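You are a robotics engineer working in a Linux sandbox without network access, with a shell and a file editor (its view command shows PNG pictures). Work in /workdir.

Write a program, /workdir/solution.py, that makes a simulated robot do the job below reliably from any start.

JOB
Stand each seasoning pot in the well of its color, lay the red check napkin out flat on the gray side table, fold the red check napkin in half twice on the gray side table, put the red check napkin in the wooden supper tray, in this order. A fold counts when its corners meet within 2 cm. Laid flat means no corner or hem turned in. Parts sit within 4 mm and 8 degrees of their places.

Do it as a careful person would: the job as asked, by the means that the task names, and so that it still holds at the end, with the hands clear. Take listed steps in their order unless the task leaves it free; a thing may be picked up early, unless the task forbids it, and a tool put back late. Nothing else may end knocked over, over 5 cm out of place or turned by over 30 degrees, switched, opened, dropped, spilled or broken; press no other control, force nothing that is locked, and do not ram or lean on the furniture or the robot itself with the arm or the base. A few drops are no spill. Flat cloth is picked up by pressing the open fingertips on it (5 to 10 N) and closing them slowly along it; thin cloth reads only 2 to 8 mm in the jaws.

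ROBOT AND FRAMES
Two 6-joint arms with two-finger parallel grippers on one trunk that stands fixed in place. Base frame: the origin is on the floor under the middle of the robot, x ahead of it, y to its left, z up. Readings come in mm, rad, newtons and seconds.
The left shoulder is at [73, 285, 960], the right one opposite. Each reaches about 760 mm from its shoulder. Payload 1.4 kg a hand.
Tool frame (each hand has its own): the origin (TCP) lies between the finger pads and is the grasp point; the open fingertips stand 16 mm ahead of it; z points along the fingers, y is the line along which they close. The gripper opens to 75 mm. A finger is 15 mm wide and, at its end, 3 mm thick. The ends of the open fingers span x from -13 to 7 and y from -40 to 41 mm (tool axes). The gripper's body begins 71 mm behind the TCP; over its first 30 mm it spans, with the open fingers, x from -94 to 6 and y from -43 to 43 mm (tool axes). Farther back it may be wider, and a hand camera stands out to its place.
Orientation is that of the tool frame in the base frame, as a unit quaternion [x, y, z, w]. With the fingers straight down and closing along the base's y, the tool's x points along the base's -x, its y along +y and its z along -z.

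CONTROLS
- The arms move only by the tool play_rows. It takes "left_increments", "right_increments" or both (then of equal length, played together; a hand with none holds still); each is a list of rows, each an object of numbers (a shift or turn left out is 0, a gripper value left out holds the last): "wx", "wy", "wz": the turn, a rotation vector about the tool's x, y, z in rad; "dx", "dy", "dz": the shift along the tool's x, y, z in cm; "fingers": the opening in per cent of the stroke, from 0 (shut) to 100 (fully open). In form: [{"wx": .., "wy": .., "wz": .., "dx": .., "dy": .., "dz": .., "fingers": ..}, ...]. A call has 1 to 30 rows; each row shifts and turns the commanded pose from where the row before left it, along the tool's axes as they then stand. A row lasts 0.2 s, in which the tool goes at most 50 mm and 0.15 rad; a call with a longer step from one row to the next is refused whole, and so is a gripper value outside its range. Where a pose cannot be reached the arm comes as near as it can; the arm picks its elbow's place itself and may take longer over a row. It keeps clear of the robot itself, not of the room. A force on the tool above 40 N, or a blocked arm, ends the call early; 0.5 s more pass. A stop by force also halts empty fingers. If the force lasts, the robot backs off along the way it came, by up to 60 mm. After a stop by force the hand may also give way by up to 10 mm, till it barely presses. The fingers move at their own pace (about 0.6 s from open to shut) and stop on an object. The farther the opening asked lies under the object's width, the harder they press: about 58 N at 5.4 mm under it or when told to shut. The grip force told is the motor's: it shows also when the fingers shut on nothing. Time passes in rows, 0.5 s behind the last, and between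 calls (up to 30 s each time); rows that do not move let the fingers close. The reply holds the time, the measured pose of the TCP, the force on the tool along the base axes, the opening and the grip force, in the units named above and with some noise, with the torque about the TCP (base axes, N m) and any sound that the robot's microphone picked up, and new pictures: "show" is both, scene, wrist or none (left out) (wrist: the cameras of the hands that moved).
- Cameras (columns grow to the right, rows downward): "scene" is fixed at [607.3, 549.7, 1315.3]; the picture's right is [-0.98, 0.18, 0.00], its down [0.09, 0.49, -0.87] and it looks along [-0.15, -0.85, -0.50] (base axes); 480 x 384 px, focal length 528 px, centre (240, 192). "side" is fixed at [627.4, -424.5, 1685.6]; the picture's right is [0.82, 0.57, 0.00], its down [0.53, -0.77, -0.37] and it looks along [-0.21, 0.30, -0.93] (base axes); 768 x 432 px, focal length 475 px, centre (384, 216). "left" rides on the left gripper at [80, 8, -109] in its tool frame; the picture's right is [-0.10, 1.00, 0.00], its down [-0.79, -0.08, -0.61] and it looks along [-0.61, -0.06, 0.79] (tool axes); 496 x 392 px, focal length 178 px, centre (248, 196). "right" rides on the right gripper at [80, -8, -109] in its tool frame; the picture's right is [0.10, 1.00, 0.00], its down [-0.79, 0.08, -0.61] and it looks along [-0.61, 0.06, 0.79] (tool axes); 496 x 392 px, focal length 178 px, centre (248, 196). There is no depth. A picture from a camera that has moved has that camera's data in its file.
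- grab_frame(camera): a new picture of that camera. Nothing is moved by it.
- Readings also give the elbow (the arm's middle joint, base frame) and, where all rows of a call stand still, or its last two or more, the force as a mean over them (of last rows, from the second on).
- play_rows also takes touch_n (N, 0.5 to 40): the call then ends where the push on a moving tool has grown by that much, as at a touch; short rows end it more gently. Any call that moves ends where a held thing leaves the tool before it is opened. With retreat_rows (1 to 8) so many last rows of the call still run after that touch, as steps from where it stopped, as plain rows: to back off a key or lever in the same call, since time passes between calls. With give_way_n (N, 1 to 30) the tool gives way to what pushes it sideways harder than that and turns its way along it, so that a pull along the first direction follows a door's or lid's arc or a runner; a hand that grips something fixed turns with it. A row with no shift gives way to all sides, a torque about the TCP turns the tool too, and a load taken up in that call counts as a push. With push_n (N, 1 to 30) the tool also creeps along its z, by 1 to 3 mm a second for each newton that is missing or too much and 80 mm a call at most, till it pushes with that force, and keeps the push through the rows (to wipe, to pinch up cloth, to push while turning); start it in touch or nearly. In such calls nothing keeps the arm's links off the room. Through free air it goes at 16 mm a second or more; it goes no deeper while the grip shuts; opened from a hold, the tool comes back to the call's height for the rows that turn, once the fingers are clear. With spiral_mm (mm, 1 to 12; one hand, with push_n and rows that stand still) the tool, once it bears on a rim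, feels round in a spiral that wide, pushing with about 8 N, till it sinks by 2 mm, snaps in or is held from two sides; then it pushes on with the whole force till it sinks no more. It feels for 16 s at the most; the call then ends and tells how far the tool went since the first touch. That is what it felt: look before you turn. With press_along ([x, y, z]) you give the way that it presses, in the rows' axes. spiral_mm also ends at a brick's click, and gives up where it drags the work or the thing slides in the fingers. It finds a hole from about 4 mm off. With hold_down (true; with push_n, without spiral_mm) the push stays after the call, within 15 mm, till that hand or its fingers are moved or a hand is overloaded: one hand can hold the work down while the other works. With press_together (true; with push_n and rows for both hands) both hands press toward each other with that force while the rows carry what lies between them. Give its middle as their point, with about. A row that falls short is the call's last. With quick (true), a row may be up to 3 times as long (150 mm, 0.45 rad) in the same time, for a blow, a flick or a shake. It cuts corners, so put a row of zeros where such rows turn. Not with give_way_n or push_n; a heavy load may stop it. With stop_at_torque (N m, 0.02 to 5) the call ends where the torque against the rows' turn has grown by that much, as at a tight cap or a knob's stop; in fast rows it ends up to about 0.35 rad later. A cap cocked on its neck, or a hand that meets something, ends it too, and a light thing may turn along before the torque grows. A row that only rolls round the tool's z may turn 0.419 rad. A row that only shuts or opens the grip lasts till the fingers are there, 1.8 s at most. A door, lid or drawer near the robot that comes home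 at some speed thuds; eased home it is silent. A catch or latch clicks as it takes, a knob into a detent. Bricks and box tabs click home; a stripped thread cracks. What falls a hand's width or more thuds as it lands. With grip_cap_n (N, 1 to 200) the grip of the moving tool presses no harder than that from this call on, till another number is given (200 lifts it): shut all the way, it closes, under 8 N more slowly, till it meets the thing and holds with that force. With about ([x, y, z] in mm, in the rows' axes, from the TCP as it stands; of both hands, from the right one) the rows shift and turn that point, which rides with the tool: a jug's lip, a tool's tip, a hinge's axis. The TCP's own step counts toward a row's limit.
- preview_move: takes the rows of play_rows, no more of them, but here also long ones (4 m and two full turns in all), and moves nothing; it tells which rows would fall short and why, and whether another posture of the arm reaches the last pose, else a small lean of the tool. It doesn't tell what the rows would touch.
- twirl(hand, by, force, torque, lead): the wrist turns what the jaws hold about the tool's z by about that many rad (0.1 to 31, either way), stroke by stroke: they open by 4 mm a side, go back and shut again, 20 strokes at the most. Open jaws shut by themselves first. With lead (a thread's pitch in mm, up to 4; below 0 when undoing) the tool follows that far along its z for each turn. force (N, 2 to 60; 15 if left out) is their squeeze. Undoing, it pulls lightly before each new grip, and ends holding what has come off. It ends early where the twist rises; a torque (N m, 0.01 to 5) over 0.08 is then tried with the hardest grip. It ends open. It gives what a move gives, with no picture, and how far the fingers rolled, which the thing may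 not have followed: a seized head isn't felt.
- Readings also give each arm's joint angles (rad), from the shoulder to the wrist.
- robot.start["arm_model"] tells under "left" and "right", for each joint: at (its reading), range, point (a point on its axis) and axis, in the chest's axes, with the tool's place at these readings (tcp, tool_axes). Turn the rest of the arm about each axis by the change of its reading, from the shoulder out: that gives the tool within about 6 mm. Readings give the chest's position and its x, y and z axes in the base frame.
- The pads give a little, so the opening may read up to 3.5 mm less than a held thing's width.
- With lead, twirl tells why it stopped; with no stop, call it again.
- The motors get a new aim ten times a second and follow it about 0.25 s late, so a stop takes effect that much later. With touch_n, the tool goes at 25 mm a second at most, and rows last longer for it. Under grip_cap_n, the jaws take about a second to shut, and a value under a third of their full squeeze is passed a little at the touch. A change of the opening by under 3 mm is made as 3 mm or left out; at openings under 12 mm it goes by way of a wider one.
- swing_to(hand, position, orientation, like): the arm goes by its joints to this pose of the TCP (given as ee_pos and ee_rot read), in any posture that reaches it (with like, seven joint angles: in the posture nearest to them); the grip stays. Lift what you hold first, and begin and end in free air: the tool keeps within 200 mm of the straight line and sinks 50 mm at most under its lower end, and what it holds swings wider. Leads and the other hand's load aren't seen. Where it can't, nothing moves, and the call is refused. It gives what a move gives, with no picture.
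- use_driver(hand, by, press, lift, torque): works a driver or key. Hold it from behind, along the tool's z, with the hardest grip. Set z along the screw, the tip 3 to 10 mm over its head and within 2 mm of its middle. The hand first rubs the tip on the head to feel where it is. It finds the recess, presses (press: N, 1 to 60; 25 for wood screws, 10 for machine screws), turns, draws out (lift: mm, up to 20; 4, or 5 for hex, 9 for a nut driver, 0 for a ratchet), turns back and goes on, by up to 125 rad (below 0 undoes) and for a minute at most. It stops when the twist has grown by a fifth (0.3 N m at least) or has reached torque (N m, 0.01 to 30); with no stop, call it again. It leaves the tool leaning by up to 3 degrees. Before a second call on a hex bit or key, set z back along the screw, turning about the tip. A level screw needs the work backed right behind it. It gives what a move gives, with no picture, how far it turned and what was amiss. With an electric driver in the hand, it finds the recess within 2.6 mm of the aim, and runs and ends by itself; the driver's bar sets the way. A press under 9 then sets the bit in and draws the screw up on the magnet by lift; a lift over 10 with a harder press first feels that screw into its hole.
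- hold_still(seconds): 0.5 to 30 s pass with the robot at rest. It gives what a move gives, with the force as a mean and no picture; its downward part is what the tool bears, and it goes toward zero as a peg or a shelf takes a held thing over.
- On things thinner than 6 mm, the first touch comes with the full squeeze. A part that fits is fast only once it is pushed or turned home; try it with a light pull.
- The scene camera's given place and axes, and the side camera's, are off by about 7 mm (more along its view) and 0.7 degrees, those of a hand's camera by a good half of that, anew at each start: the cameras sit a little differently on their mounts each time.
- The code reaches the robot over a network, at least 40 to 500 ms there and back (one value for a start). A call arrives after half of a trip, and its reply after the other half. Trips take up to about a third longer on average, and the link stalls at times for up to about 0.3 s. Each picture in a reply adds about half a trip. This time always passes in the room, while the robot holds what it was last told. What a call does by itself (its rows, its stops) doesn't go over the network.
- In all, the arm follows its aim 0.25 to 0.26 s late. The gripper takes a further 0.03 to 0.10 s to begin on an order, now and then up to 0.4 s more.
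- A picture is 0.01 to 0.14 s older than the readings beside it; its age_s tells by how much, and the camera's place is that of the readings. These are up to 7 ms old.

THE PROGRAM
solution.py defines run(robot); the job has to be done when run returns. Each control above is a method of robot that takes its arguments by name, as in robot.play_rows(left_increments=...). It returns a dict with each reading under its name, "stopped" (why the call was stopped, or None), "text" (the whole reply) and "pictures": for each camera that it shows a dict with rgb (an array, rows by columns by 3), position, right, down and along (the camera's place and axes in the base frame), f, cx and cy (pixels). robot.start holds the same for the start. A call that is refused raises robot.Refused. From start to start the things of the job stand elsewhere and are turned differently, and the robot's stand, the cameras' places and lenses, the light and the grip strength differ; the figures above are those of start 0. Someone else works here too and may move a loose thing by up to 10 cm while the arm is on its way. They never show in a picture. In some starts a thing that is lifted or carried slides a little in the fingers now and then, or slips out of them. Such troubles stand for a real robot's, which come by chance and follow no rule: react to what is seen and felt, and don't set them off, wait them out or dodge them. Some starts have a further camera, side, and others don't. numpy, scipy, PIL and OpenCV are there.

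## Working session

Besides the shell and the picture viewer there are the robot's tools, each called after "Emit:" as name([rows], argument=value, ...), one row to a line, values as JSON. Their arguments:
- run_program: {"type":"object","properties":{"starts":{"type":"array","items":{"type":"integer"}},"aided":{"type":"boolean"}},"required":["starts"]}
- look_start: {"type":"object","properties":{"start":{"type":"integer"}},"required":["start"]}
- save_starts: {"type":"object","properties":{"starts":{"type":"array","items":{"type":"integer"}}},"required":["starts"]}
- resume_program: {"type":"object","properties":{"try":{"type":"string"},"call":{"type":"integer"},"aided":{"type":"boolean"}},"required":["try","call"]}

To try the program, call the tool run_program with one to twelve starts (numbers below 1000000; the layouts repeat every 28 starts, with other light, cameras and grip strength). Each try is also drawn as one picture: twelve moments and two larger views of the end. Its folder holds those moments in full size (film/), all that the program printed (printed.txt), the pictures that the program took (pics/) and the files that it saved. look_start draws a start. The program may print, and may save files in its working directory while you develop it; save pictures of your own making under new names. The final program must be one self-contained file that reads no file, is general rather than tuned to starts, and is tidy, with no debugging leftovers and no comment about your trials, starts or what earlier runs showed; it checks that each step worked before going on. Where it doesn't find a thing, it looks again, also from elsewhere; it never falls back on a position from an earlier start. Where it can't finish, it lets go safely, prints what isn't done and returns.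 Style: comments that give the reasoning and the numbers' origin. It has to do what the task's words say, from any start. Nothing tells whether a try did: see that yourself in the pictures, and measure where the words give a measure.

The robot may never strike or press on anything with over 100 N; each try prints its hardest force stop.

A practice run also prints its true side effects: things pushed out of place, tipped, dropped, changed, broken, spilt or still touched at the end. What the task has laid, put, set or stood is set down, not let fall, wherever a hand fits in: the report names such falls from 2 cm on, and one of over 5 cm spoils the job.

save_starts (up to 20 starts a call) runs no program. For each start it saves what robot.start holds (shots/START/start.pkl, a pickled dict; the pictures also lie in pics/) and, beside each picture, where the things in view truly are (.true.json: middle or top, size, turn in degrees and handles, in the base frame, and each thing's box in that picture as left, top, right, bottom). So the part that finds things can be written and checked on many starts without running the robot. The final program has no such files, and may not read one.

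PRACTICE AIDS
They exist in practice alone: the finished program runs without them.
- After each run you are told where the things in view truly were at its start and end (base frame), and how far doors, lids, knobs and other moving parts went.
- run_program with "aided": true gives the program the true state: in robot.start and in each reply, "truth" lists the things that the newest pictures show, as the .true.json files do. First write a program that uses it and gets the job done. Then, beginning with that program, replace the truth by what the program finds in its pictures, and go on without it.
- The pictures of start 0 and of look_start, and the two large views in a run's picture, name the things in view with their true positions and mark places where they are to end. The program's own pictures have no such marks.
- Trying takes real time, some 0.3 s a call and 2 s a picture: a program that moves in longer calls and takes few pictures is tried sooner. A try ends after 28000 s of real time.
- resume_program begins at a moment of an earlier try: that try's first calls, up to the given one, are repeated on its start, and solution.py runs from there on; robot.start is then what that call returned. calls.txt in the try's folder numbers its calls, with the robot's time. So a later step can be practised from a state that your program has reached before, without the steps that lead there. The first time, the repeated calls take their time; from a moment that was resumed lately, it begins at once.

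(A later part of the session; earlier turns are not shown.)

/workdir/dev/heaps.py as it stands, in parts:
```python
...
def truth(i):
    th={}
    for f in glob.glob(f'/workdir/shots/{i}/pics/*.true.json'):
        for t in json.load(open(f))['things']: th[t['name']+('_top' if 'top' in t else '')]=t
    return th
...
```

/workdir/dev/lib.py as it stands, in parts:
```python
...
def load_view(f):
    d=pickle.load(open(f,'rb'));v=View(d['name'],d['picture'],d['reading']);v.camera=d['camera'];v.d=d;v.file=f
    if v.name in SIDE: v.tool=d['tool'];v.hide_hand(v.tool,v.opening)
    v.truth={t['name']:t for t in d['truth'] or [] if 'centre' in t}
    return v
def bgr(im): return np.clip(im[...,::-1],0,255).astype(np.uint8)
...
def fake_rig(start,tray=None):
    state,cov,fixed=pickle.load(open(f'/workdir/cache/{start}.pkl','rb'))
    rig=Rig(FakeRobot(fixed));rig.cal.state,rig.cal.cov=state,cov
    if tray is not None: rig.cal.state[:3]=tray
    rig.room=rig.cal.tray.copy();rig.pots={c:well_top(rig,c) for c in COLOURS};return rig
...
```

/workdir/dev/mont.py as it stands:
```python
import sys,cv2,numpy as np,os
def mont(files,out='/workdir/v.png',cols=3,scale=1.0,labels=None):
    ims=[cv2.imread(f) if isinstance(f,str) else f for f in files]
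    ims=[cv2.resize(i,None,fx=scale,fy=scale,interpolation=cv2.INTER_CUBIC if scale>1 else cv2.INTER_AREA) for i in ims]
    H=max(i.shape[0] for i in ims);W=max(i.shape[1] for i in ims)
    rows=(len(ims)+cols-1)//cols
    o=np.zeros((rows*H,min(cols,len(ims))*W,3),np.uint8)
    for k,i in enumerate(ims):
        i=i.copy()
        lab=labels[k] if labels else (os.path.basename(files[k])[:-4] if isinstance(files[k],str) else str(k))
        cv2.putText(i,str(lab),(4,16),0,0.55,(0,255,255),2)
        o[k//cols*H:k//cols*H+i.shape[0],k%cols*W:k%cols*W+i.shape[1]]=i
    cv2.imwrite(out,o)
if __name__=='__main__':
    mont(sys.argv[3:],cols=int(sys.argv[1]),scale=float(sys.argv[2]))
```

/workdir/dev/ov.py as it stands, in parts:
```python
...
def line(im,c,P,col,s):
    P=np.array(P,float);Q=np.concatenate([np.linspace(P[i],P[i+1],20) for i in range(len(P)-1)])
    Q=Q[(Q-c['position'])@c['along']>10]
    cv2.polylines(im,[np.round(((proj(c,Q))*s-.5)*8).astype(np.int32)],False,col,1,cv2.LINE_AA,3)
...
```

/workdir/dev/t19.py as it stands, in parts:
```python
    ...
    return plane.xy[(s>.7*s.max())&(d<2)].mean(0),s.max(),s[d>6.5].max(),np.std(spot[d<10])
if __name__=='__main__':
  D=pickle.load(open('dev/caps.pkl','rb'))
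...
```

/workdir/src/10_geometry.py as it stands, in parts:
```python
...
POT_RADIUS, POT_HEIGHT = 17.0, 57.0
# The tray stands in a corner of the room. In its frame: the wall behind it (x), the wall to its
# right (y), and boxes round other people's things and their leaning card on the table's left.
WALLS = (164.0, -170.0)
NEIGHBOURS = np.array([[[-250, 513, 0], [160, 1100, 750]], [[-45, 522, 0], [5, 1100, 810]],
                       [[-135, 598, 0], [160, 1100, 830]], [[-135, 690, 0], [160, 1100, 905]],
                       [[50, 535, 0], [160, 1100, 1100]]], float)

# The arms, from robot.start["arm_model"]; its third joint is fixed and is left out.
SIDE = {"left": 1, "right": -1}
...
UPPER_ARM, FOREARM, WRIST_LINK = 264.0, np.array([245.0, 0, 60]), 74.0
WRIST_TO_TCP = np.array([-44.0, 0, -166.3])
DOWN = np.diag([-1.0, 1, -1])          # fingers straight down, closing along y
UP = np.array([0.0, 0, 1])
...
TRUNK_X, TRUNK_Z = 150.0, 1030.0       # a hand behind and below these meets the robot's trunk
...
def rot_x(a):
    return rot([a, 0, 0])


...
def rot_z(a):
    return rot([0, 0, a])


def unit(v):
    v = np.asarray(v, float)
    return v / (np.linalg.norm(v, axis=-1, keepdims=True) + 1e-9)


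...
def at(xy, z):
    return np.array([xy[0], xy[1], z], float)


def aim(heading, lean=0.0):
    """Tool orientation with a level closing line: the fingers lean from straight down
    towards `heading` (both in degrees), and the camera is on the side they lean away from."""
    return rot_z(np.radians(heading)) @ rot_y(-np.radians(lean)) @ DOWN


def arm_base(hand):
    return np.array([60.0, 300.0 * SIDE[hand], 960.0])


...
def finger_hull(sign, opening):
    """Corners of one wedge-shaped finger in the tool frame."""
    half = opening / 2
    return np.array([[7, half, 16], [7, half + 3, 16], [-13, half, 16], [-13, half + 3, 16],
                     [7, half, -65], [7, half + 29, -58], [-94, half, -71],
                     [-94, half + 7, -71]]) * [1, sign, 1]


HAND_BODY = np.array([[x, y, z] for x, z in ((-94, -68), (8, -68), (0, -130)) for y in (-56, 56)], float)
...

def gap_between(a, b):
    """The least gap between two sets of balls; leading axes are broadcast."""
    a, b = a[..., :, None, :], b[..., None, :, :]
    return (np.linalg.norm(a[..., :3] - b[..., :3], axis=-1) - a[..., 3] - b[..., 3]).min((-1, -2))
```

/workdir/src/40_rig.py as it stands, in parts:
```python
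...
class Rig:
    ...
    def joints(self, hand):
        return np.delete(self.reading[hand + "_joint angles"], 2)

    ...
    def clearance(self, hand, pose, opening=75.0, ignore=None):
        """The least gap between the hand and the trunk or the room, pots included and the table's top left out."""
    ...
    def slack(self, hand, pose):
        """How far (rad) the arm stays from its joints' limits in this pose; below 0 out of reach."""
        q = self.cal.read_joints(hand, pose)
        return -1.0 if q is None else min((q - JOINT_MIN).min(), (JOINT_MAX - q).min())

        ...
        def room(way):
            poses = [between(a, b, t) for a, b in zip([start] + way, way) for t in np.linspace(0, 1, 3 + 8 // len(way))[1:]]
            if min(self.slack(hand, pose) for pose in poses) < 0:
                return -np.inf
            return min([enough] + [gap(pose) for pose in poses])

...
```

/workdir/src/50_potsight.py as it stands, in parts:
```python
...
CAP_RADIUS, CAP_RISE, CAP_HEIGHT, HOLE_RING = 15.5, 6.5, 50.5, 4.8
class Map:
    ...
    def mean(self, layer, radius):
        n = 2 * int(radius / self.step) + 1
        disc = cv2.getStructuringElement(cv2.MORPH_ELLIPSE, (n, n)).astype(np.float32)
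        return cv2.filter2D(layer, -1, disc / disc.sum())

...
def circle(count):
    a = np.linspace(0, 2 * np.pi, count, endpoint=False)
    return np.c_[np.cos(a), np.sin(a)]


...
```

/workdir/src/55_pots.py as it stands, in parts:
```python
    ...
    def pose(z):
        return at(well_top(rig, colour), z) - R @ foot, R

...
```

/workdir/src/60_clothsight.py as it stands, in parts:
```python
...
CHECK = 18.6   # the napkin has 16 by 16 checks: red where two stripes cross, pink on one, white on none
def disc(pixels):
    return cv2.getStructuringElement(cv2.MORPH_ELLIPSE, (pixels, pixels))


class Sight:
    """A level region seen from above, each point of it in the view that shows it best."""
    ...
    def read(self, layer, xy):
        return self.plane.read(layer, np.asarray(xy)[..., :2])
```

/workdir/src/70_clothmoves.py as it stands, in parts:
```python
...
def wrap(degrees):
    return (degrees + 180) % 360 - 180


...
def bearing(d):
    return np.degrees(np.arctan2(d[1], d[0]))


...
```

```bash
cd /workdir; cat dev/lib.py dev/states.py dev/pv.py dev/e14.py dev/e15.py dev/e16.py; sed -n 1,80p src/30_calib.py
```

```text
import glob,pickle,sys,json
sys.path.insert(0,'/workdir/dev')
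for _f in sorted(glob.glob('/workdir/src/[0-8]*.py')): exec(compile(open(_f).read(),_f,'exec'))
np.set_printoptions(precision=2,suppress=True,linewidth=170)
from mont import mont
def truth_of(i):
    th={}
    for f in glob.glob(f'/workdir/shots/{i}/pics/*.true.json'):
        for t in json.load(open(f))['things']: th[t['name']+('_top' if 'top' in t else '')]=t
    return th
def load_view(f):
    d=pickle.load(open(f,'rb'));v=View(d['name'],d['picture'],d['reading']);v.camera=d['camera'];v.d=d;v.file=f
    if v.name in SIDE: v.tool=d['tool'];v.hide_hand(v.tool,v.opening)
    v.truth={t['name']:t for t in d['truth'] or [] if 'centre' in t}
    return v
def bgr(im): return np.clip(im[...,::-1],0,255).astype(np.uint8)
def ortho(v,x0,x1,y0,y1,res=1.,z=742):
    X,Y=np.meshgrid(np.arange(x1,x0,-res),np.arange(y1,y0,-res),indexing='ij')
    im=bgr(sample(v.image,v.project(np.stack([X,Y,0*X+z],-1)))*1.3).copy()
    for x in range(int(x0)//50*50+50,int(x1),50):
        for y in range(int(y0)//50*50+50,int(y1),50): cv2.circle(im,(int((y1-y)/res),int((x1-x)/res)),1,(255,255,0),-1)
        cv2.putText(im,str(x),(0,int((x1-x)/res)),0,.35,(255,255,0))
    for y in range(int(y0)//50*50+50,int(y1),50): cv2.putText(im,str(y),(int((y1-y)/res)-10,im.shape[0]-3),0,.35,(255,255,0))
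    n=v.truth.get('red check napkin')
    if n:
        for i,c in enumerate(n['own_corners']):
            c=v.on_plane(v.project(np.array(c,float)),z);cv2.putText(im,str(i),(int((y1-c[1])/res)+3,int((x1-c[0])/res)),0,.4,(0,255,0));cv2.circle(im,(int((y1-c[1])/res),int((x1-c[0])/res)),2,(0,255,0),-1)
    return im
class FakeRobot:
    def __init__(s, fixed):
        s.start={'pictures':{n:None for n in fixed},'t':1}
        for h in SIDE:
            p,R=np.array([215.,320*SIDE[h],1000]),aim(0,5)
            s.start.update({h+'_ee_pos':p,h+'_ee_rot':Rotation.from_matrix(R).as_quat(),h+'_joint angles':np.insert(inverse(h,p,R),2,0),h+'_gripper_width':75.})
def fake_rig(start,tray=None):
    state,cov,fixed=pickle.load(open(f'/workdir/cache/{start}.pkl','rb'))
    rig=Rig(FakeRobot(fixed));rig.cal.state,rig.cal.cov=state,cov
    if tray is not None: rig.cal.state[:3]=tray
    rig.room=rig.cal.tray.copy();rig.pots={c:well_top(rig,c) for c in COLOURS};return rig
def LOG(*a): pass
# usage: states.py run[,run] starts [scale] : orthophotos of all NAP-tagged hand views
from lib import *
import re,os
ims=[];lab=[];cols=0;rowsl=[]
pat=sys.argv[4] if len(sys.argv)>4 else '.'
for s in sys.argv[2].split(','):
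    d=f'/workdir/runs/{sys.argv[1]}_start{s}';row=[]
    for l in open(d+'/log.txt'):
        m=re.match(r'NAP (\S+) view (\d+)',l)
        if not m or not re.search(pat,m.group(1)): continue
        f=glob.glob(f'{d}/views/{int(m.group(2)):03d}_*.pkl')[0]
        if 'scene' in f or 'side' in f: continue
        n=int(m.group(2));vs=[load_view(g) for k in (n-1,n) for g in glob.glob(f'{d}/views/{k:03d}_right.pkl')]
        t=vs[0].d['tray'];res=1/float(sys.argv[3])
        X,Y=np.meshgrid(np.arange(t[0]+170,t[0]-270,-res),np.arange(t[1]+530,t[1]+100,-res),indexing='ij');Q=np.stack([X,Y,0*X+742],-1)
        w=np.array([(sample(v.free,v.project(Q))>.99)*(unit(v.camera[0]-Q)[...,2]+.01)/np.linalg.norm(v.camera[0]-Q,axis=2) for v in vs])
        I=np.array([sample(v.image,v.project(Q)) for v in vs]);im=np.take_along_axis(I,w.argmax(0)[None,...,None],0)[0]
        im=bgr(im*200/np.percentile(im[...,0],97)).copy()
        nn=vs[-1].truth.get('red check napkin')
        for i,c in enumerate(nn['own_corners'] if nn else []):
            u,v=int((t[1]+530-c[1])/res),int((t[0]+170-c[0]-3)/res);cv2.circle(im,(u,v),2,(0,255,0),-1);cv2.putText(im,str(i),(u+3,v),0,.4,(0,255,0))
        row.append((im,f'{s} {m.group(1)}'))
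    rowsl.append(row)
cols=max(map(len,rowsl))
if len(rowsl)==1 or cols<3:
    flat=[x for r in rowsl for x in r];mont([x[0] for x in flat],cols=min(len(flat),int(1700/flat[0][0].shape[1])),labels=[x[1] for x in flat])
else:
    for r in rowsl: r+=[(np.zeros_like(rowsl[0][0][0]),'')]*(cols-len(r))
    mont([x[0] for r in rowsl for x in r],cols=cols,labels=[x[1] for r in rowsl for x in r])
# usage: pv.py rundir idx,idx,... [cols] : views by number; hand views cropped round the fingers; o<n> = orthophoto of views n-1,n
from lib import *
d='/workdir/runs/'+sys.argv[1];ims=[];lab=[]
def orth(vs,res=1.1,box=(-270,170,100,530)):
    t=vs[0].d['tray']
    X,Y=np.meshgrid(np.arange(t[0]+box[1],t[0]+box[0],-res),np.arange(t[1]+box[3],t[1]+box[2],-res),indexing='ij');Q=np.stack([X,Y,0*X+742],-1)
    w=np.array([(sample(v.free,v.project(Q))>.99)*(unit(v.camera[0]-Q)[...,2]+.01)/np.linalg.norm(v.camera[0]-Q,axis=2) for v in vs])
    I=np.array([sample(v.image,v.project(Q)) for v in vs]);im=np.take_along_axis(I,w.argmax(0)[None,...,None],0)[0]
    im=bgr(im*210/np.percentile(im[...,0],98)).copy();nn=vs[-1].truth.get('red check napkin')
    for i,c in enumerate(nn['own_corners'] if nn else []):
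        u,v=int((t[1]+box[3]-c[1])/res),int((t[0]+box[1]-c[0]-3)/res);cv2.circle(im,(u,v),2,(0,255,0),-1);cv2.putText(im,str(i),(u+3,v),0,.4,(0,255,0))
    return im
def V(n): return load_view(glob.glob(f'{d}/views/{n:03d}_*.pkl')[0])
for a in sys.argv[2].split(','):
    if a[0]=='o': im=orth([V(int(a[1:])-1),V(int(a[1:]))])
    elif a[0]=='t': im=orth([V(int(a[1:]))],.8,(-160,160,-150,170))
    else:
        v=V(int(a));im=bgr(v.image*1.2)
        if v.name in SIDE: im=cv2.resize(im[0:260,100:400],None,fx=1.33,fy=1.33,interpolation=cv2.INTER_CUBIC)
        else:
            u,w=v.project(np.r_[v.d['tray'][:2]+[-60,260],800]).astype(int);u,w=max(u-133,0),max(w-125,0);im=cv2.resize(im[w:w+250,u:u+266],None,fx=1.5,fy=1.5,interpolation=cv2.INTER_CUBIC)
    ims.append(im);lab.append(a)
mont(ims,cols=int(sys.argv[3]) if len(sys.argv)>3 else 4,labels=lab)
def run(robot):
    rig = dev_rig(robot)
    rig.look('scene'); c = NAP(rig, 'start') + [3, 0, 0]
    l, r = (c[0] + c[3]) / 2 + [-4, 0, 0], (c[1] + c[2]) / 2
    u = unit(at(l - r, 0))
    plan = plan_pair(rig, (l - 30 * u, bearing(u)), (r + 30 * u, bearing(u)), 1)
    for h in SIDE: pinch4(rig, h, *plan[1][h], opening=30, look=True)
    rig.anchor = {h: (tip(rig, h), ANGLES(rig.goal(h)[1])) for h in SIDE}; d = -np.cross(u, UP); ax = np.cross(UP, d)
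    shifted(rig, SIDE, [(0 * d, 830, 0), (-30 * d, 920, 0)], step=15); rig.look('scene'); NAP(rig, 'hang'); rig.look('right')
    shifted(rig, SIDE, [(-50 * d, 920, 0), (-30 * d, 895, 0), (10 * d, 865, 0), (60 * d, 820, 0)], step=12); rig.look('scene'); NAP(rig, 'mid'); rig.look('right')
    shifted(rig, SIDE, [(110 * d, 775, 10), (130 * d, 752, 20)], ax, step=12); rig.look('scene'); NAP(rig, 'low'); rig.look('right')
    rig.grip({h: 24 for h in SIDE})
    rig.go({h: [(rig.goal(h)[0] - rig.goal(h)[1][:, 2] * 40, rig.goal(h)[1]), tip_pose(rig, h, at(tip(rig, h), 850), *rig.anchor[h][1])] for h in SIDE}, step=15)
    survey(rig, 'fold1')
    print(open('log.txt').read())
def run(robot):
    rig = dev_rig(robot)
    u = unit(at(tip(rig, 'left') - tip(rig, 'right'), 0))
    rig.anchor = {h: (tip(rig, h), ANGLES(rig.goal(h)[1])) for h in SIDE}; d = -np.cross(u, UP); ax = np.cross(UP, d)
    LOG(rig.anchor)
    shifted(rig, SIDE, [(0 * d, 830, 0), (-20 * d, 910, 10), (-60 * d, 900, 40)], ax, step=15); rig.look('scene'); NAP(rig, 'hang'); rig.look('right')
    shifted(rig, SIDE, [(-40 * d, 865, 40), (10 * d, 840, 40)], ax, step=12); rig.look('scene'); NAP(rig, 'mid'); rig.look('right')
    shifted(rig, SIDE, [(60 * d, 805, 40), (110 * d, 770, 40), (130 * d, 752, 40)], ax, step=12); rig.look('scene'); NAP(rig, 'low'); rig.look('right')
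    rig.grip({h: 16 for h in SIDE})
    rig.go({h: [(rig.goal(h)[0] - rig.goal(h)[1][:, 2] * 40, rig.goal(h)[1]), tip_pose(rig, h, at(tip(rig, h), 850), *rig.anchor[h][1])] for h in SIDE}, step=15)
    survey(rig, 'fold1')
    print(open('log.txt').read())
def run(robot):
    rig = dev_rig(robot)
    m = W(rig, -143, 321, 743); a = 0
    pinch4(rig, 'right', m, *best(rig, 'right', m, a), opening=56, force=7, look=True, n=5)
    H = ['right']
    rig.anchor = {h: (tip(rig, h), ANGLES(rig.goal(h)[1])) for h in H}; d = dirn(a - 90); ax = np.cross(UP, d)
    shifted(rig, H, [(0 * d, 830, 0), (-20 * d, 910, 0)], ax, step=15); rig.look('scene'); NAP(rig, 'hang'); rig.look('right')
    shifted(rig, H, [(-100 * d, 900, 40)], ax, step=15); rig.look('scene'); NAP(rig, 'hang'); rig.look('right')
    shifted(rig, H, [(-80 * d, 865, 40), (-30 * d, 840, 40)], ax, step=12); rig.look('scene'); NAP(rig, 'mid'); rig.look('right')
    shifted(rig, H, [(20 * d, 805, 40), (70 * d, 770, 40), (90 * d, 752, 40)], ax, step=12); rig.look('scene'); NAP(rig, 'low'); rig.look('right')
    rig.grip({h: 16 for h in H})
    rig.go({h: [(rig.goal(h)[0] - rig.goal(h)[1][:, 2] * 40, rig.goal(h)[1]), tip_pose(rig, h, at(tip(rig, h), 850), *rig.anchor[h][1])] for h in H}, step=15)
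    survey(rig, 'fold2')
    print(open('log.txt').read())


# ---------------------------------------------------------- self-calibration
def place(frame, points):
    """Points of a frame on the table (x, y, turn) in the base frame."""
    return np.asarray(points, float) @ rot_z(frame[2]).T + [frame[0], frame[1], 0]


def gravity_moments(hand, q):
    """Rough moments (N m) of the arm's weight on shoulder, elbow and wrist, less their mid values."""
    p, R, joints = forward(hand, q)
    out = unit(np.r_[joints[0, :2] - arm_base(hand)[:2], 0])
    weights = np.array([joints[:2].mean(0), joints[1:3].mean(0), joints[2], p + R @ [-40, 0, -130]]) @ out
    newtons = np.array([12.0, 10, 4, 11])
    return np.array([newtons[k:] @ (weights[k:] - joints[j] @ out) for j, k in ((0, 0), (1, 1), (2, 3))]) / 1e3 - [9, 5, 0]


def tray_outline(eye):
    """Edges between wood and anything else as seen from `eye`, all in the tray's frame:
    points, tangents, and the direction away from the wood. The four rings come first."""
    a = np.linspace(0, 2 * np.pi, 28, endpoint=False)
    out = np.c_[np.cos(a), np.sin(a), 0 * a]
    parts = [(well + RING_RADIUS * out, np.cross(UP, out), -out) for well in WELLS]
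    for axis in (0, 1):
        for sign in (-1, 1):
            n, t = sign * np.eye(3)[axis], np.eye(3)[1 - axis]
            # A wall that faces the camera shows its foot against the table, any other its rim.
            z = TABLE_Z if eye @ n > TRAY_HALF[axis] else TRAY_RIM_Z
            s = np.linspace(-1, 1, 24)[:, None] * (TRAY_HALF[1 - axis] - 4)
            parts.append((n * TRAY_HALF[axis] + s * t + z * UP, np.tile(t, (24, 1)), np.tile(n, (24, 1))))
    return [np.vstack(x) for x in zip(*parts)]


def tray_template(step):
    """Grid points in the tray's frame, weighted +1 where wood should be and less than 0 around."""
    grid = np.mgrid[-176:177:step, -144:145:step].reshape(2, -1).T.astype(float)
    in_ring = np.linalg.norm(grid[:, None] - WELLS[:, :2], axis=2).min(1) < RING_RADIUS
    weight = np.where((abs(grid) < TRAY_HALF).all(1), np.where(in_ring, -0.3, 1), -1)
    return np.c_[grid, np.full(len(grid), 757.0)], weight


class Calibration:
    """An iterated Kalman filter for what the readings do not tell.

    The wrists are off by degrees, through fixed offsets of the joints and through sag, so the
    hands stray from their readings the more they leave their home posture. Every picture of
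    the tray, whose shape is known, refines those errors, the cameras' mounts and the tray's
    place together. Pictures of the fingertips tie each camera to its hand.
    """

    # Spreads before any picture. An arm has 6 joint offsets (rad), 3 sags (rad per N m), its
    # camera's turn (rad) and shift (mm) on the mount, and shifts of its base and tool (mm).
    ARM = ([0.008] * 3 + [0.05, 0.04, 0.05] + [0.001, 0.002, 0.005]
           + [0.007] * 3 + [4] * 3 + [3] * 3 + [2, 1, 3])
    FIXED = [0.012] * 3 + [8] * 3
    TRAY = [25, 25, 0.05]
    PLAY = np.radians([0.15, 0.15, 0.15, 0.25, 0.25, 0.25])   # of the joints, anew in each picture

    def __init__(self, tray, cameras):
        self.slots, spread = {}, list(self.TRAY)
        for name in cameras:
            part = self.ARM if name in SIDE else self.FIXED
            self.slots[name] = np.arange(len(spread), len(spread) + len(part))
            spread += part
        self.spread = np.array(spread)
        self.state = np.r_[tray, np.zeros(len(spread) - 3)]
        self.cov = np.eye(len(spread))   # in units of self.spread

    @property
    def tray(self):
        return self.state[:3]

    def joint_error(self, hand, q, state=None):
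        x = (self.state if state is None else state)[self.slots[hand]]
        return x[:6] + np.r_[0, x[6:9] * gravity_moments(hand, q), 0, 0]

    def shift(self, hand, R, state=None):
        """What is left of the TCP's error after the joints' share, which counts from home."""
        x = (self.state if state is None else state)[self.slots[hand]]
        strayed = forward(hand, HOME_JOINTS + x[:6])[0] - forward(hand, HOME_JOINTS)[0]
```

View /workdir/start0/pics/000_side.png

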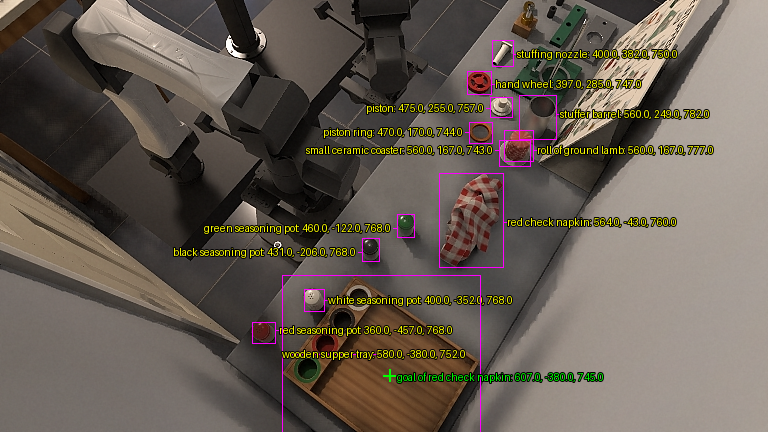

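```bash
cd /workdir/dev; for s in 25 26 6 24 14 8 22; do echo == $s; sed -n '/CLOTH/,$p' ../runs/039_start$s/log.txt | cut -c1-220; done; python3 states.py 039 25,26,6,24,14,8,22 0.8
```

```text
== 25
CLOTH
NAP heap view 44 [[-85, 283, 746], [-18, 230, 741], [37, 287, 741], [-36, 432, 741]] 0.23 797.0 sides [157, 86, 79, 162] t 169.9 real 174
   pressed left [527.5 -67.8] (-69, 32) [-0.6 -2.5 -4.5]
   pinched [-0.3 -4.2 -3.5] w 4.4 t 189.7
   pressed right [ 566.9 -240.4] (103, 11) [-1.6 -0.8 -1.5]
   pinched [-4.9 -2.4  1.1] w 7.8 t 200.8
   gaps [18, 18, 23, 31, 39, 49, 55, 62]
   taut 286 276 4.1 1.6
NAP taut view 45 [[46, 335, 818], [-1, 134, 1005], [60, 312, 966], [53, 456, 1030]] 0.16 1070.0 sides [244, 279, 192, 158] t 212.5 real 267
== 26
CLOTH
NAP heap view 44 [[-30, 279, 741], [-22, 197, 741], [62, 219, 742], [56, 395, 741]] 0.23 806.0 sides [144, 82, 87, 176] t 170.7 real 167
   pressed left [ 597.9 -107.9] (-41, 46) [ 1.6 -1.5 -2. ]
   pinched [-1.3 -1.1 -5. ] w 3.0 t 191.3
   pressed right [ 528.7 -270. ] (67, 18) [ 0.2 -1.  -0.9]
   pinched [-6.2  1.3  6.2] w 2.0 t 201.5
   gaps [28, 28, 28, 30, 32, 37, 44, 47]
   TEXT ['left hand out of reach, approached as far as the arm can: row 6 (row 6: the arm is stretched; short by 19.0 mm and 0.035 rad)']
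   taut 245 235 2.9 2.0
NAP taut view 45 [[43, 254, 858], [53, 176, 1015], [76, 360, 947], [17, 431, 1043]] 0.18 1070.0 sides [257, 176, 198, 133] t 211.6 real 250
NAP op1 view 48 [[-54, 278, 746], [-212, 174, 741], [-100, 361, 743], [-227, 446, 761]] 0.38 787.0 sides [242, 189, 218, 154] t 231.3 real 276
== 6
CLOTH
NAP heap view 53 [[-109, 359, 741], [-75, 267, 741], [-30, 290, 742], [-27, 466, 741]] 0.21 802.0 sides [135, 98, 51, 176] t 204.1 real 216
   pressed left [485.5 130.3] (-95, 11) [-0.7 -0.7 -5.2]
   pinched [-3.6  0.7 -2.8] w 1.2 t 230.0
   pressed right [416.3 -45.9] (69, 32) [1.4 3.  3.9]
   pinched [-0.5  0.6  6.9] w 7.8 t 244.8
   gaps [30, 30, 30, 30, 31, 34, 45, 57]
   taut 261 253 1.2 5.4
NAP taut view 54 [[45, 229, 970], [68, 144, 1016], [85, 282, 993], [26, 421, 997]] 0.16 1088.0 sides [195, 99, 141, 151] t 253.7 real 297
NAP op1 view 57 [[-157, 220, 742], [-246, 129, 748], [-93, 265, 741], [-154, 422, 741]] 0.28 789.0 sides [202, 127, 205, 168] t 273.6 real 323
== 24
CLOTH
NAP heap view 36 [[-114, 352, 745], [-55, 284, 741], [-5, 310, 745], [-80, 501, 742]] 0.23 801.0 sides [153, 90, 56, 205] t 170.9 real 175
   pressed left [514.4 141.9] (-77, 11) [ 0.8 -0.8 -4.9]
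   pinched [-2.7 -0.9 -2.3] w 1.1 t 188.6
   pressed right [553.3 -33.4] (95, 32) [-0.1  1.5  5.8]
   pinched [0.7 1.6 7.6] w 2.3 t 207.4
   gaps [21, 23, 25, 31, 38, 48, 57, 63]
   taut 283 272 1.1 2.3
NAP taut view 37 [[25, 219, 851], [22, 126, 992], [62, 289, 943], [33, 454, 963]] 0.14 1074.0 sides [260, 169, 175, 169] t 221.3 real 285
== 14
CLOTH
NAP heap view 36 [[-31, 366, 741], [-4, 265, 741], [130, 319, 741], [39, 468, 765]] 0.28 800.0 sides [126, 105, 144, 176] t 160.9 real 174
== 8
CLOTH
NAP heap view 36 [[-20, 371, 741], [4, 276, 741], [65, 291, 741], [42, 470, 741]] 0.2 804.0 sides [117, 98, 63, 180] t 140.8 real 164
   pressed left [678.1  65.9] (0, 46) [-3.1  0.9 -6.3]
   pinched [-7.7  4.8 -6.3] w 0.0 t 154.9
   pressed right [603.4 -88.7] (64, 32) [2.2 2.1 3.1]
   pinched [0.3 3.  5.4] w 1.8 t 170.9
   gaps [27, 27, 32, 30, 31, 32, 34, 37]
   taut 350 350 0.0 1.8
NAP taut view 37 [[79, 68, 864], [70, 97, 1034], [101, 193, 878], [-2, 142, 775]] 0.12 1058.0 sides [141, 173, 186, 154] t 187.0 real 242
== 22
CLOTH
NAP heap view 44 [[-73, 291, 741], [-39, 218, 741], [34, 244, 741], [6, 436, 741]] 0.24 796.0 sides [165, 81, 77, 194] t 172.2 real 173
   pressed left [528.8  22.4] (-92, 25) [-0.3 -0.7 -4.4]
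   pinched [-1.7 -0.9 -2.5] w 1.8 t 194.6
   pressed right [ 497.6 -155.6] (80, 18) [ 0.6 -0.6  2.3]
   pinched [-3.1 -0.6  6.6] w 2.6 t 205.8
   gaps [21, 21, 23, 26, 35, 44, 51, 59]
   taut 241 232 1.8 2.4
NAP taut view 45 [[35, 275, 976], [63, 169, 992], [71, 328, 994], [48, 412, 960]] 0.15 1080.0 sides [139, 111, 159, 93] t 214.1 real 245
```

View /workdir/v.png

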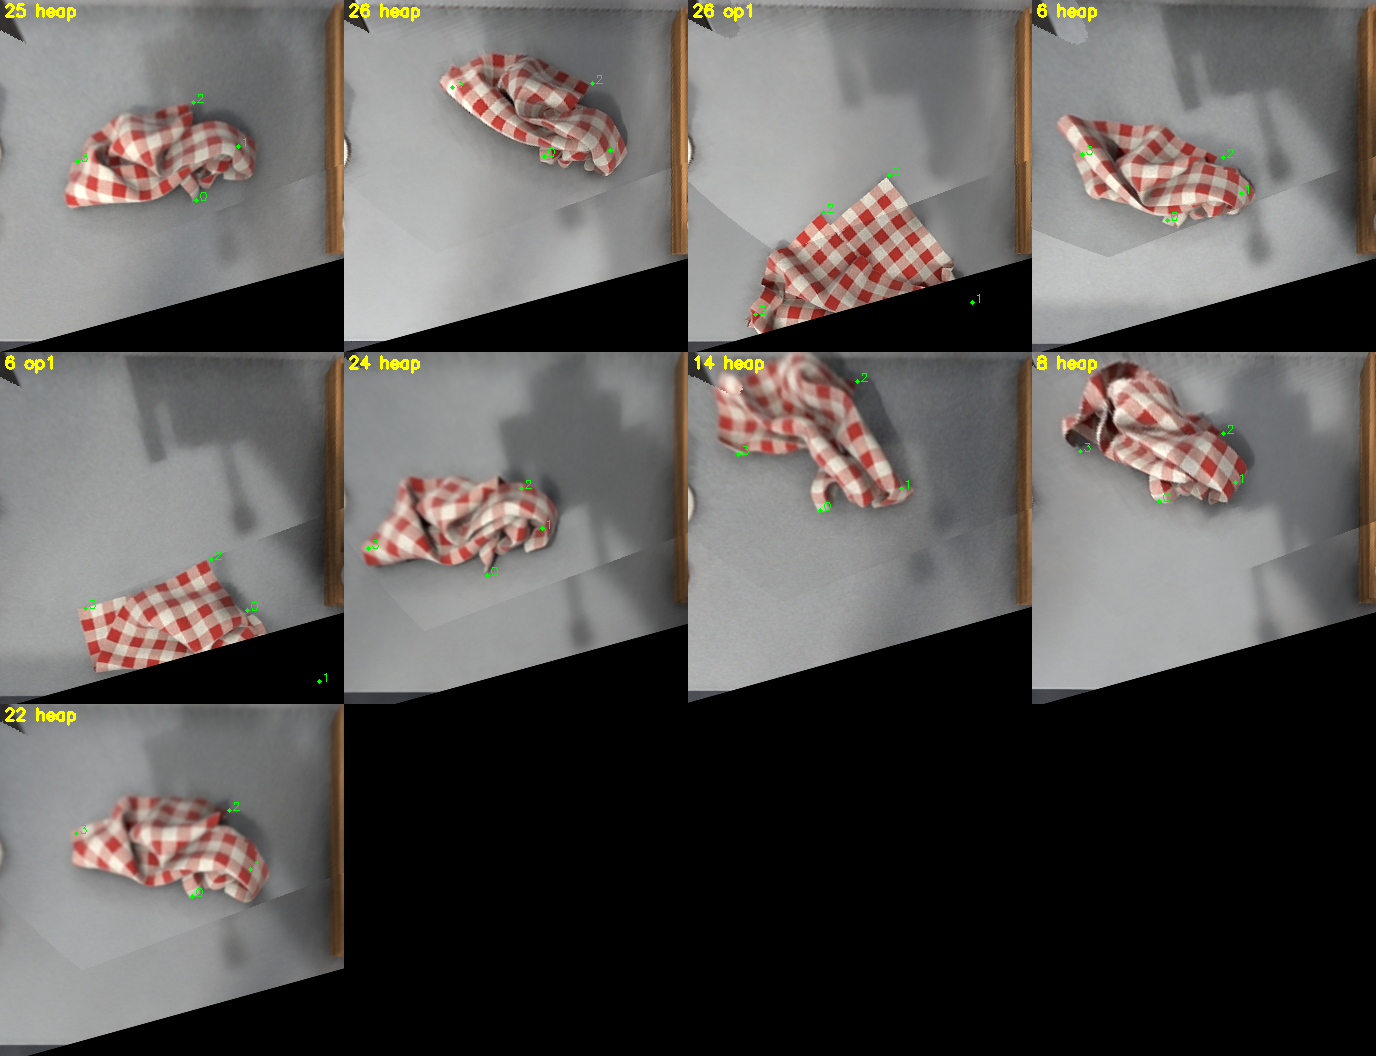

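```bash
cd /workdir; sed -n 80,130p src/30_calib.py; grep -n "inverse(\|hand_points\|arm_balls\|slack(" src/*.py | grep -v "^src/70"; ls -l --time-style=full-iso runs/039_start*/log.txt runs/038*/log.txt runs/039_start25/views/001* | cut -c30-120; cp -r src dev/src_backup_040
```

```text
        strayed = forward(hand, HOME_JOINTS + x[:6])[0] - forward(hand, HOME_JOINTS)[0]
        return x[15:18] + R @ x[18:21] - strayed

    def true_tool(self, hand, q, read, state=None, play=0.0):
        p0, R0, _ = forward(hand, q)
        p1, R1, _ = forward(hand, q + self.joint_error(hand, q, state) + play)
        return read[0] + p1 - p0 + self.shift(hand, R1, state), R1 @ R0.T @ read[1]

    def read_joints(self, hand, pose):
        """The joint readings at which the hand truly has this pose, or None."""
        q = inverse(hand, pose[0] - self.shift(hand, pose[1]), pose[1])
        return None if q is None else q - self.joint_error(hand, q)

    def pose_view(self, view, state=None, play=0.0):
        state = self.state if state is None else state
        x = state[self.slots[view.name]]
        p, R, f, centre = view.told
        if view.name in SIDE:
            view.tool = tp, tR = self.true_tool(view.name, view.joints, view.read, state, play)
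            rp, rR = view.read
            view.camera = (tp + tR @ (rR.T @ (p - rp) + x[12:15]), tR @ rot(x[9:12]) @ rR.T @ R, f, centre)
        else:
            view.camera = (p + x[3:], rot(x[:3]) @ R, f, centre)

    def _solve(self, name, residual, noise, guess, robust=np.inf):
        """Gauss-Newton steps on state and joint play (both in units of their spreads, counted
        from the present state). Returns them, their covariance and the last residuals."""
        n = len(self.state)
        prior = np.eye(n + 6)
        prior[:n, :n] = np.linalg.inv(self.cov)
        active = np.r_[0:3, self.slots[name], n:n + 6 * (name in SIDE)]

        def evaluate(y):
            return residual(self.state + y[:n] * self.spread, y[n:] * self.PLAY)

        y = guess.copy()
        for _ in range(2):
            r = evaluate(y)
            J = np.zeros((len(r), n + 6))
            for i in active:
                J[:, i] = (evaluate(y + 1e-3 * np.eye(n + 6)[i]) - r) * 1e3
            w = 1 / (1 + (r / robust) ** 2) / noise ** 2
            info = J.T @ (J * w[:, None]) + prior
            y -= np.linalg.solve(info, J.T @ (w * r) + prior @ y)
        return y, np.linalg.inv(info)[:n, :n], evaluate(y)

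    def _accept(self, y, cov):
        self.state = self.state + y[:len(self.state)] * self.spread
        self.cov = cov

    def observe(self, name, residual, noise):
src/10_geometry.py:93:def inverse(hand, p, R):
src/10_geometry.py:113:HOME_JOINTS = inverse("right", np.array([290.0, -285, 980]), DOWN)
src/10_geometry.py:132:def hand_points(hand, pose, opening):
src/10_geometry.py:147:def arm_balls(hand, pose):
src/10_geometry.py:150:    q = inverse(hand, *pose)
src/30_calib.py:90:        q = inverse(hand, pose[0] - self.shift(hand, pose[1]), pose[1])
src/40_rig.py:26:        q = inverse(hand, *self.command[hand])
src/40_rig.py:34:        points = hand_points(hand, pose, opening)
src/40_rig.py:42:    def slack(self, hand, pose):
src/40_rig.py:117:        q0, q1 = inverse(hand, *start), inverse(hand, *pose)
src/40_rig.py:125:        other = arm_balls(OTHER[hand], self.goal(OTHER[hand]))
src/40_rig.py:128:            return min(self.clearance(hand, pose, self.opening(hand)), gap_between(arm_balls(hand, pose), other) + 10)
src/40_rig.py:134:            if min(self.slack(hand, pose) for pose in poses) < 0:
src/40_rig.py:170:            if self.slack(hand, (p, R)) > 0.1 and self.clearance(hand, (p, R)) > 25:
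src/55_pots.py:37:                if min(rig.slack(POT_HAND, pose) for pose in poses[::2]) > 0.1:
18 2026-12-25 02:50:51.474143702 +0000 runs/038_start2/log.txt
65 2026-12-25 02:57:05.416720103 +0000 runs/039_start14/log.txt
81 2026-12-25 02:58:36.133880266 +0000 runs/039_start22/log.txt
61 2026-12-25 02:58:52.995130201 +0000 runs/039_start24/log.txt
86 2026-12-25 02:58:39.219533832 +0000 runs/039_start25/log.txt
36 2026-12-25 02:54:17.806720574 +0000 runs/039_start25/views/001_right.pkl
90 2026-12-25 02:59:11.927244863 +0000 runs/039_start26/log.txt
30 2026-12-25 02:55:52.966807435 +0000 runs/039_start3/log.txt
93 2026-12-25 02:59:29.110089108 +0000 runs/039_start6/log.txt
50 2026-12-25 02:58:14.539994593 +0000 runs/039_start8/log.txt
```

```bash
cd /workdir; python3 - <<'E'
s=open('src/10_geometry.py').read()
a=s.index('def inverse(hand, p, R):'); b=s.index('HOME_JOINTS =')
s=s[:a]+'''def posture(hand, p, R):
    """Joint angles of the elbow-up posture, which are NaN where the arm is too short, and the
    places of the elbow and the two wrist joints. Here and below, poses may be stacked."""
    s = -SIDE[hand]
    M = R @ DOWN
    palm = p - M @ WRIST_TO_TCP
    x, y, z = np.moveaxis(palm - arm_base(hand), -1, 0)
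    out = unit(np.stack([x, y, 0 * x], -1))
    along, across = (np.einsum("...i,...ij->j...", axis, M) for axis in (out, np.cross(UP, out)))
    pitch = np.arctan2(along[2], M[..., 2, 2])
    r, z = np.hypot(x, y) - 20 + WRIST_LINK * np.sin(pitch), z + WRIST_LINK * np.cos(pitch)
    a, b, c = UPPER_ARM, np.linalg.norm(FOREARM), np.hypot(r, z)
    shoulder = np.arctan2(r, z) - np.arccos(np.clip((a * a + c * c - b * b) / (2 * a * c), -1, 1))
    elbow = np.arccos(np.clip((c * c - a * a - b * b) / (2 * a * b), -1, 1)) + np.arctan2(FOREARM[2], FOREARM[0])
    q = np.stack([s * np.arctan2(y, x), shoulder, elbow, pitch - shoulder - elbow + np.pi,
                  np.pi / 2 + s * np.arcsin(np.clip(across[2], -1, 1)), -s * np.arctan2(across[0], across[1])], -1)

    def link(length, angle):
        return length * (np.sin(angle)[..., None] * out + np.cos(angle)[..., None] * UP)

    places = arm_base(hand) + 20 * out + link(UPPER_ARM, shoulder), palm + link(WRIST_LINK, pitch), palm
    return np.where(((50 < c) & (c < a + b))[..., None], q, np.nan), places


def inverse(hand, p, R):
    q = posture(hand, p, R)[0]
    return None if np.isnan(q[0]) else q


'''+s[b:]
a=s.index('def hand_points('); b=s.index('def gap_between')
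s=s[:a]+'''def carried(pose, points):
    """Points of the tool frame in the base frame."""
    return pose[0][..., None, :] + points @ np.swapaxes(pose[1], -1, -2)


def hand_points(hand, pose, opening):
    """Points that outline the fingers (the first 8 their ends), the body, the camera and the wrist."""
    hulls = np.array([finger_hull(1, opening), finger_hull(-1, opening)])
    fingers = (hulls[:, :4] + np.linspace(0, 1, 9)[:, None, None, None] * (hulls[:, 4:] - hulls[:, :4])).reshape(-1, 3)
    rail = [[-96, y, -54] for y in (-45, -15, 15, 45)]
    camera = [[x, y + 8 * SIDE[hand], z] for x, z in ((70, -85), (108, -110), (85, -150)) for y in (-25, 0, 25)]
    # A motor stands out from the wrist by 95 mm, away from the shoulder.
    palm = pose[0] - pose[1] @ DOWN @ WRIST_TO_TCP
    out = unit((palm - arm_base(hand)) * [1, 1, 0])
    motor = [palm + x * out + y * np.cross(UP, out) for x, y in ((95, -30), (95, 30), (0, -45), (0, 45))]
    return np.concatenate([carried(pose, np.vstack([fingers, HAND_BODY, rail, camera])), np.stack(motor, -2)], -2)


def arm_balls(hand, pose):
    """Balls (rows of x, y, z, radius) that enclose the fingers, the hand's body, its camera, the wrist
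    and the forearm, with the margin that the robot itself keeps between its arms."""
    elbow, wrist, palm = posture(hand, *pose)[1]
    parts = np.array([[-3, 0, 0, 24], [-22, 0, -32, 44], [-66, 24, -78, 46], [-66, -24, -78, 46], [-20, 24, -85, 46],
                      [-20, -24, -85, 46], [-44, 0, -150, 58], [82, 8 * SIDE[hand], -115, 46]], float)
    motor = palm + 62 * unit((palm - arm_base(hand)) * [1, 1, 0])
    links = np.stack([motor] + [wrist + t * (elbow - wrist) for t in (0, 0.25, 0.5, 0.75, 1)], -2)
    centres = np.concatenate([carried(pose, parts[:, :3]), links], -2)
    return np.concatenate([centres, 0 * centres[..., :1] + np.r_[parts[:, 3], [46] * 6][:, None]], -1)


'''+s[b:]
open('src/10_geometry.py','w').write(s)
s=open('src/40_rig.py').read()
a=s.index('        points = hand_points(hand, pose, opening)'); b=s.index('    def slack(')
s=s[:a]+'''        points = hand_points(hand, pose, opening)
        local = (points - at(self.room, 0)) @ rot_z(self.room[2])
        x, y, z = np.moveaxis(points, -1, 0)
        gaps = [WALLS[0] - local[..., 0], local[..., 1] - WALLS[1], np.maximum(x - TRUNK_X, z - TRUNK_Z)]
        gaps += [np.maximum(low - local, local - high).max(-1) for low, high in NEIGHBOURS]
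        gaps += [np.maximum(np.hypot(x - cap[0], y - cap[1]) - POT_RADIUS, z - cap[2] - CAP_RISE)
                 for colour, cap in self.pots.items() if colour != ignore]
        return np.min(gaps, (0, -1))

'''+s[b:]
open('src/40_rig.py','w').write(s)
E
cd dev; cat > t25.py <<'E'
from lib import *
import time
old={}
exec(open('src_backup_040/10_geometry.py').read(),old)
rng=np.random.default_rng(0);rig=fake_rig(2)
P=[];Rs=[]
for i in range(300):
    h=list(SIDE)[i%2];p=np.array([450,0,850])+rng.normal(size=3)*100;R=aim(rng.uniform(-100,100),rng.uniform(0,50))@rot_x(rng.uniform(-.5,.5))
    a,b=old['inverse'](h,p,R),inverse(h,p,R)
    assert (a is None)==(b is None)
    if a is not None:
        assert abs(a-b).max()<1e-6
        assert abs(old['arm_balls'](h,(p,R))-arm_balls(h,(p,R))).max()<1e-3
    assert abs(np.sort(old['hand_points'](h,(p,R),40),0)-np.sort(hand_points(h,(p,R),40),0)).max()<1e-5
    P.append(p);Rs.append(R)
P,Rs=np.array(P),np.array(Rs)
for f in (lambda:inverse('left',p,R),lambda:old['inverse']('left',p,R),lambda:rig.clearance('left',(p,R)),lambda:posture('left',P,Rs),lambda:rig.clearance('left',(P,Rs)),lambda:arm_balls('left',(P,Rs))):
    t=time.time();[f() for _ in range(20)];print((time.time()-t)/20*1e3,'ms')
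E
python3 t25.py
```

```text
0.08188486099243164 ms
0.02905130386352539 ms
0.23243427276611328 ms
0.2026677131652832 ms
11.840105056762695 ms
0.38678646087646484 ms
```

```bash
cd /workdir; python3 - <<'E'
s=open('src/40_rig.py').read()
s=s.replace('''        local = (points - at(self.room, 0)) @ rot_z(self.room[2])
        x, y, z = np.moveaxis(points, -1, 0)
        gaps = [WALLS[0] - local[..., 0], local[..., 1] - WALLS[1], np.maximum(x - TRUNK_X, z - TRUNK_Z)]
        gaps += [np.maximum(low - local, local - high).max(-1) for low, high in NEIGHBOURS]
''','''        x, y, z = np.moveaxis(points, -1, 0)
        u, v, _ = np.moveaxis(within(self.room, points), -1, 0)
        gaps = [WALLS[0] - u, v - WALLS[1], np.maximum(x - TRUNK_X, z - TRUNK_Z)]
        gaps += [np.max([front - u, right - v, z - top], 0) for front, right, top in NEIGHBOURS]
''')
open('src/40_rig.py','w').write(s)
s=open('src/10_geometry.py').read()
a=s.index('NEIGHBOURS ='); b=s.index('# The arms, from')
s=s[:a]+'''NEIGHBOURS = ((-250, 513, 750), (-45, 522, 810), (-135, 598, 830), (-135, 690, 905), (50, 535, 1100))

'''+s[b:]
s=s.replace("right (y), and boxes round other people's things and their leaning card on the table's left.","right (y), and the front, right side and top of boxes round other people's things and their leaning\n# card on the table's left.")
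open('src/10_geometry.py','w').write(s)
s=open('src/30_calib.py').read()
s=s.replace('''def gravity_moments(''','''def within(frame, points):
    return (np.asarray(points, float) - [frame[0], frame[1], 0]) @ rot_z(frame[2])


def gravity_moments(''',1)
open('src/30_calib.py','w').write(s)
E
cat >> src/60_clothsight.py <<'E'


def junctions(sight):
    """Places where a red, a white and two pink checks meet, and the direction to the red one."""
    step = sight.plane.step
    grid = np.mgrid[-8:9, -8:9].transpose(1, 2, 0) * step
    window = (np.linalg.norm(grid, axis=2) < 12.5).astype(np.float32)
    window /= window.sum()
    level = sight.stripes - 1
    angles = np.arange(0, 360, 10)
    misfit = []
    for angle in angles:
        pattern = np.tanh(grid @ rot_z(np.radians(angle - 45))[:2, :2] / 2.5).mean(2).astype(np.float32)
        misfit.append((window * pattern ** 2).sum() - 2 * cv2.filter2D(level, -1, window * pattern))
    misfit = np.array(misfit) + cv2.filter2D(level ** 2, -1, window)
    least = misfit.min(0)
    i, j = np.nonzero((least < 0.14) & (least == cv2.erode(least, disc(13))))
    # Places and directions between the samples come from weighted means round each minimum.
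    weight = np.exp(-misfit / 0.03).astype(np.float32)
    sums = [cv2.blur(layer, (5, 5))[i, j] for layer in
            (weight.sum(0), weight.sum(0)[..., None] * sight.xy, np.tensordot(weight, circle(36), (0, 0)))]
    return sums[1] / sums[0][:, None], unit(sums[2])


class Patch:
    """A piece of the napkin whose checks can be followed without a break. `nodes` holds, for each
    junction's column and row, its place and the directions of rising columns and rows there."""

    def __init__(self, places, reds, seed, taken):
        self.nodes = {}
        queue = [((0, 0), places[seed], rot_z(np.radians(bearing(reds[seed]) - 45))[:2, :2].T)]
        for index, guess, axes in queue:
            k = np.linalg.norm(places - guess, axis=1).argmin()
            turn = wrap(bearing(reds[k]) - bearing((-1.0) ** np.array(index) @ axes))
            if index in self.nodes or taken[k] or np.linalg.norm(places[k] - guess) > 5 or abs(turn) > 22:
                continue
            axes = axes @ rot_z(np.radians(0.6 * turn))[:2, :2].T
            self.nodes[index], taken[k] = (places[k], axes), True
            queue += [((index[0] + d[0], index[1] + d[1]), places[k] + CHECK * (d @ axes), axes) for d in STEPS]

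    def hem_depth(self, sight, index, out):
        """How far beyond a junction, in the grid's direction `out`, a hem lies on the bare table; or None."""
        place, axes = self.nodes[index]
        red = (-1.0) ** np.array(index)   # towards the stripes
        along = (red * (out == 0)) @ axes
        depths = np.arange(4, 35.0)
        lines = place + depths[:, None, None] * (out @ axes) + np.array([[-9.3], [6], [9.3], [12.6]]) * along
        if sight.read(sight.seen, lines).min() < 0.9:
            return None
        stripes = sight.read(sight.stripes, lines)
        plain, striped, level = stripes[:, 0], stripes[:, 1:].mean(1), 1 + (red @ out > 0)
        if (abs(striped[:9].mean() - level) > 0.45 or abs(plain[:9].mean() - level + 1) > 0.45
                or max(striped[-10:].mean(), plain[-10:].mean()) > 0.25):
            return None
        # Blurred red counts as pink half way to the table.
        return 4 + np.clip(striped / (0.5 + 0.5 * level), 0, 1).sum() - 0.5


STEPS = np.array([[1, 0], [0, 1], [-1, 0], [0, -1]])


def patches(sight):
    places, reds = junctions(sight)
    taken = np.zeros(len(places), bool)
    found = []
    for seed in np.argsort(-sight.read(cv2.distanceTransform(sight.cloth.astype(np.uint8), cv2.DIST_L2, 3), places)):
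        if not taken[seed]:
            found.append(Patch(places, reds, seed, taken))
    return sorted((patch for patch in found if len(patch.nodes) > 3), key=lambda patch: -len(patch.nodes))
E
cd dev; cat > lat.py <<'E'
# usage: lat.py run:start:view[:n] ...
from lib import *
def sight_of(spec):
    r,s,n,*k=spec.split(':');n=int(n);k=int(k[0]) if k else 3
    vs=[load_view(g) for i in range(n-k+1,n+1) for g in glob.glob(f'/workdir/runs/{r}_start{s}/views/{i:03d}_*.pkl') if 'right' in g or 'left' in g]
    t=vs[-1].d['tray'];S=Sight(vs,place(t,[-290,100,0]),place(t,[164,520,0]),742);S.truth=vs[-1].truth.get('red check napkin');S.tray=t;return S
def draw(S,sc=2,marks=True):
    im=bgr(S.rgb*215/np.percentile(S.rgb[...,0],98))[::-1,::-1];im=cv2.resize(im,None,fx=sc,fy=sc,interpolation=cv2.INTER_CUBIC)
    hi=S.xy[-1,-1]
    def px(p): return int(((hi[1]-p[1])/1.5+.5)*sc),int(((hi[0]-p[0])/1.5+.5)*sc)
    S.px=px
    for i,c in enumerate(S.truth['own_corners'] if S.truth else []): cv2.circle(im,px([c[0]+3,c[1]]),3,(0,255,0),1);cv2.putText(im,str(i),px([c[0]+3,c[1]-5]),0,.4,(0,255,0))
    if marks:
      for n,P in enumerate(patches(S)):
        col=[(255,255,0),(255,0,255),(0,255,255),(255,128,0)][n%4]
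        for idx,(p,ax) in P.nodes.items():
            for d in STEPS:
                o=tuple(idx+d)
                if o in P.nodes: cv2.line(im,px(p),px(P.nodes[o][0]),col,1)
                else:
                    h=P.hem_depth(S,idx,d)
                    if h is not None: cv2.circle(im,px(p+h*(d@ax)),2,(255,0,0) if 15<h<23 else (0,0,0),-1);S.depths=getattr(S,'depths',[])+[h]
    return im
if __name__=='__main__':
    ims=[]
    for a in sys.argv[1:]:
        S=sight_of(a);ims.append(draw(S,1.5));print(a,[len(P.nodes) for P in patches(S)],np.percentile(getattr(S,'depths',[0]),[10,50,90]))
    mont(ims,cols=4,labels=sys.argv[1:])
E
grep -h "^NAP" ../runs/023_start{2,16}/log.txt ../runs/026*/log.txt ../runs/038*/log.txt ../runs/032*/log.txt ../runs/034*/log.txt | cut -c1-24,100-140 | grep -v "taut\|low\|hang\|mid"; ls ../runs | grep 023
```

```text
NAP heap view 35 [[-31, .8 real 114
NAP one view 38 [[-89, 2.8 real 180
NAP two0 view 41 [[-216, t 258.6 real 267
NAP two1 view 44 [[-37, 08.7 real 336
NAP heap view 43 [[-65, 82.0 real 132
NAP one view 46 [[-93, 33 real 178
NAP two0 view 49 [[-84, t 271.6 real 263
NAP two1 view 52 [[-24,  324.1 real 340
NAP start view 1 [[-37, 11.7 real 2
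NAP left view 4 [[-33, 4323.8 real 15
NAP right view 7 [[-33, 336.2 real 35
NAP free view 15 [[64, 4368.9 real 89
NAP start view 1 [[-37, es [187, 288, 239, 262] t 311.7 real 1
NAP far view 9 [[77, 449s [276, 280, 293, 289] t 375.1 real 78
NAP near view 17 [[-29, ides [191, 265, 226, 289] t 439.0 real 16
NAP fold1 view 8 [[-82,  455.9 real 114
NAP fold2 view 13 [[-69,t 497.9 real 63
023_start1
023_start16
023_start2
023_start7
```

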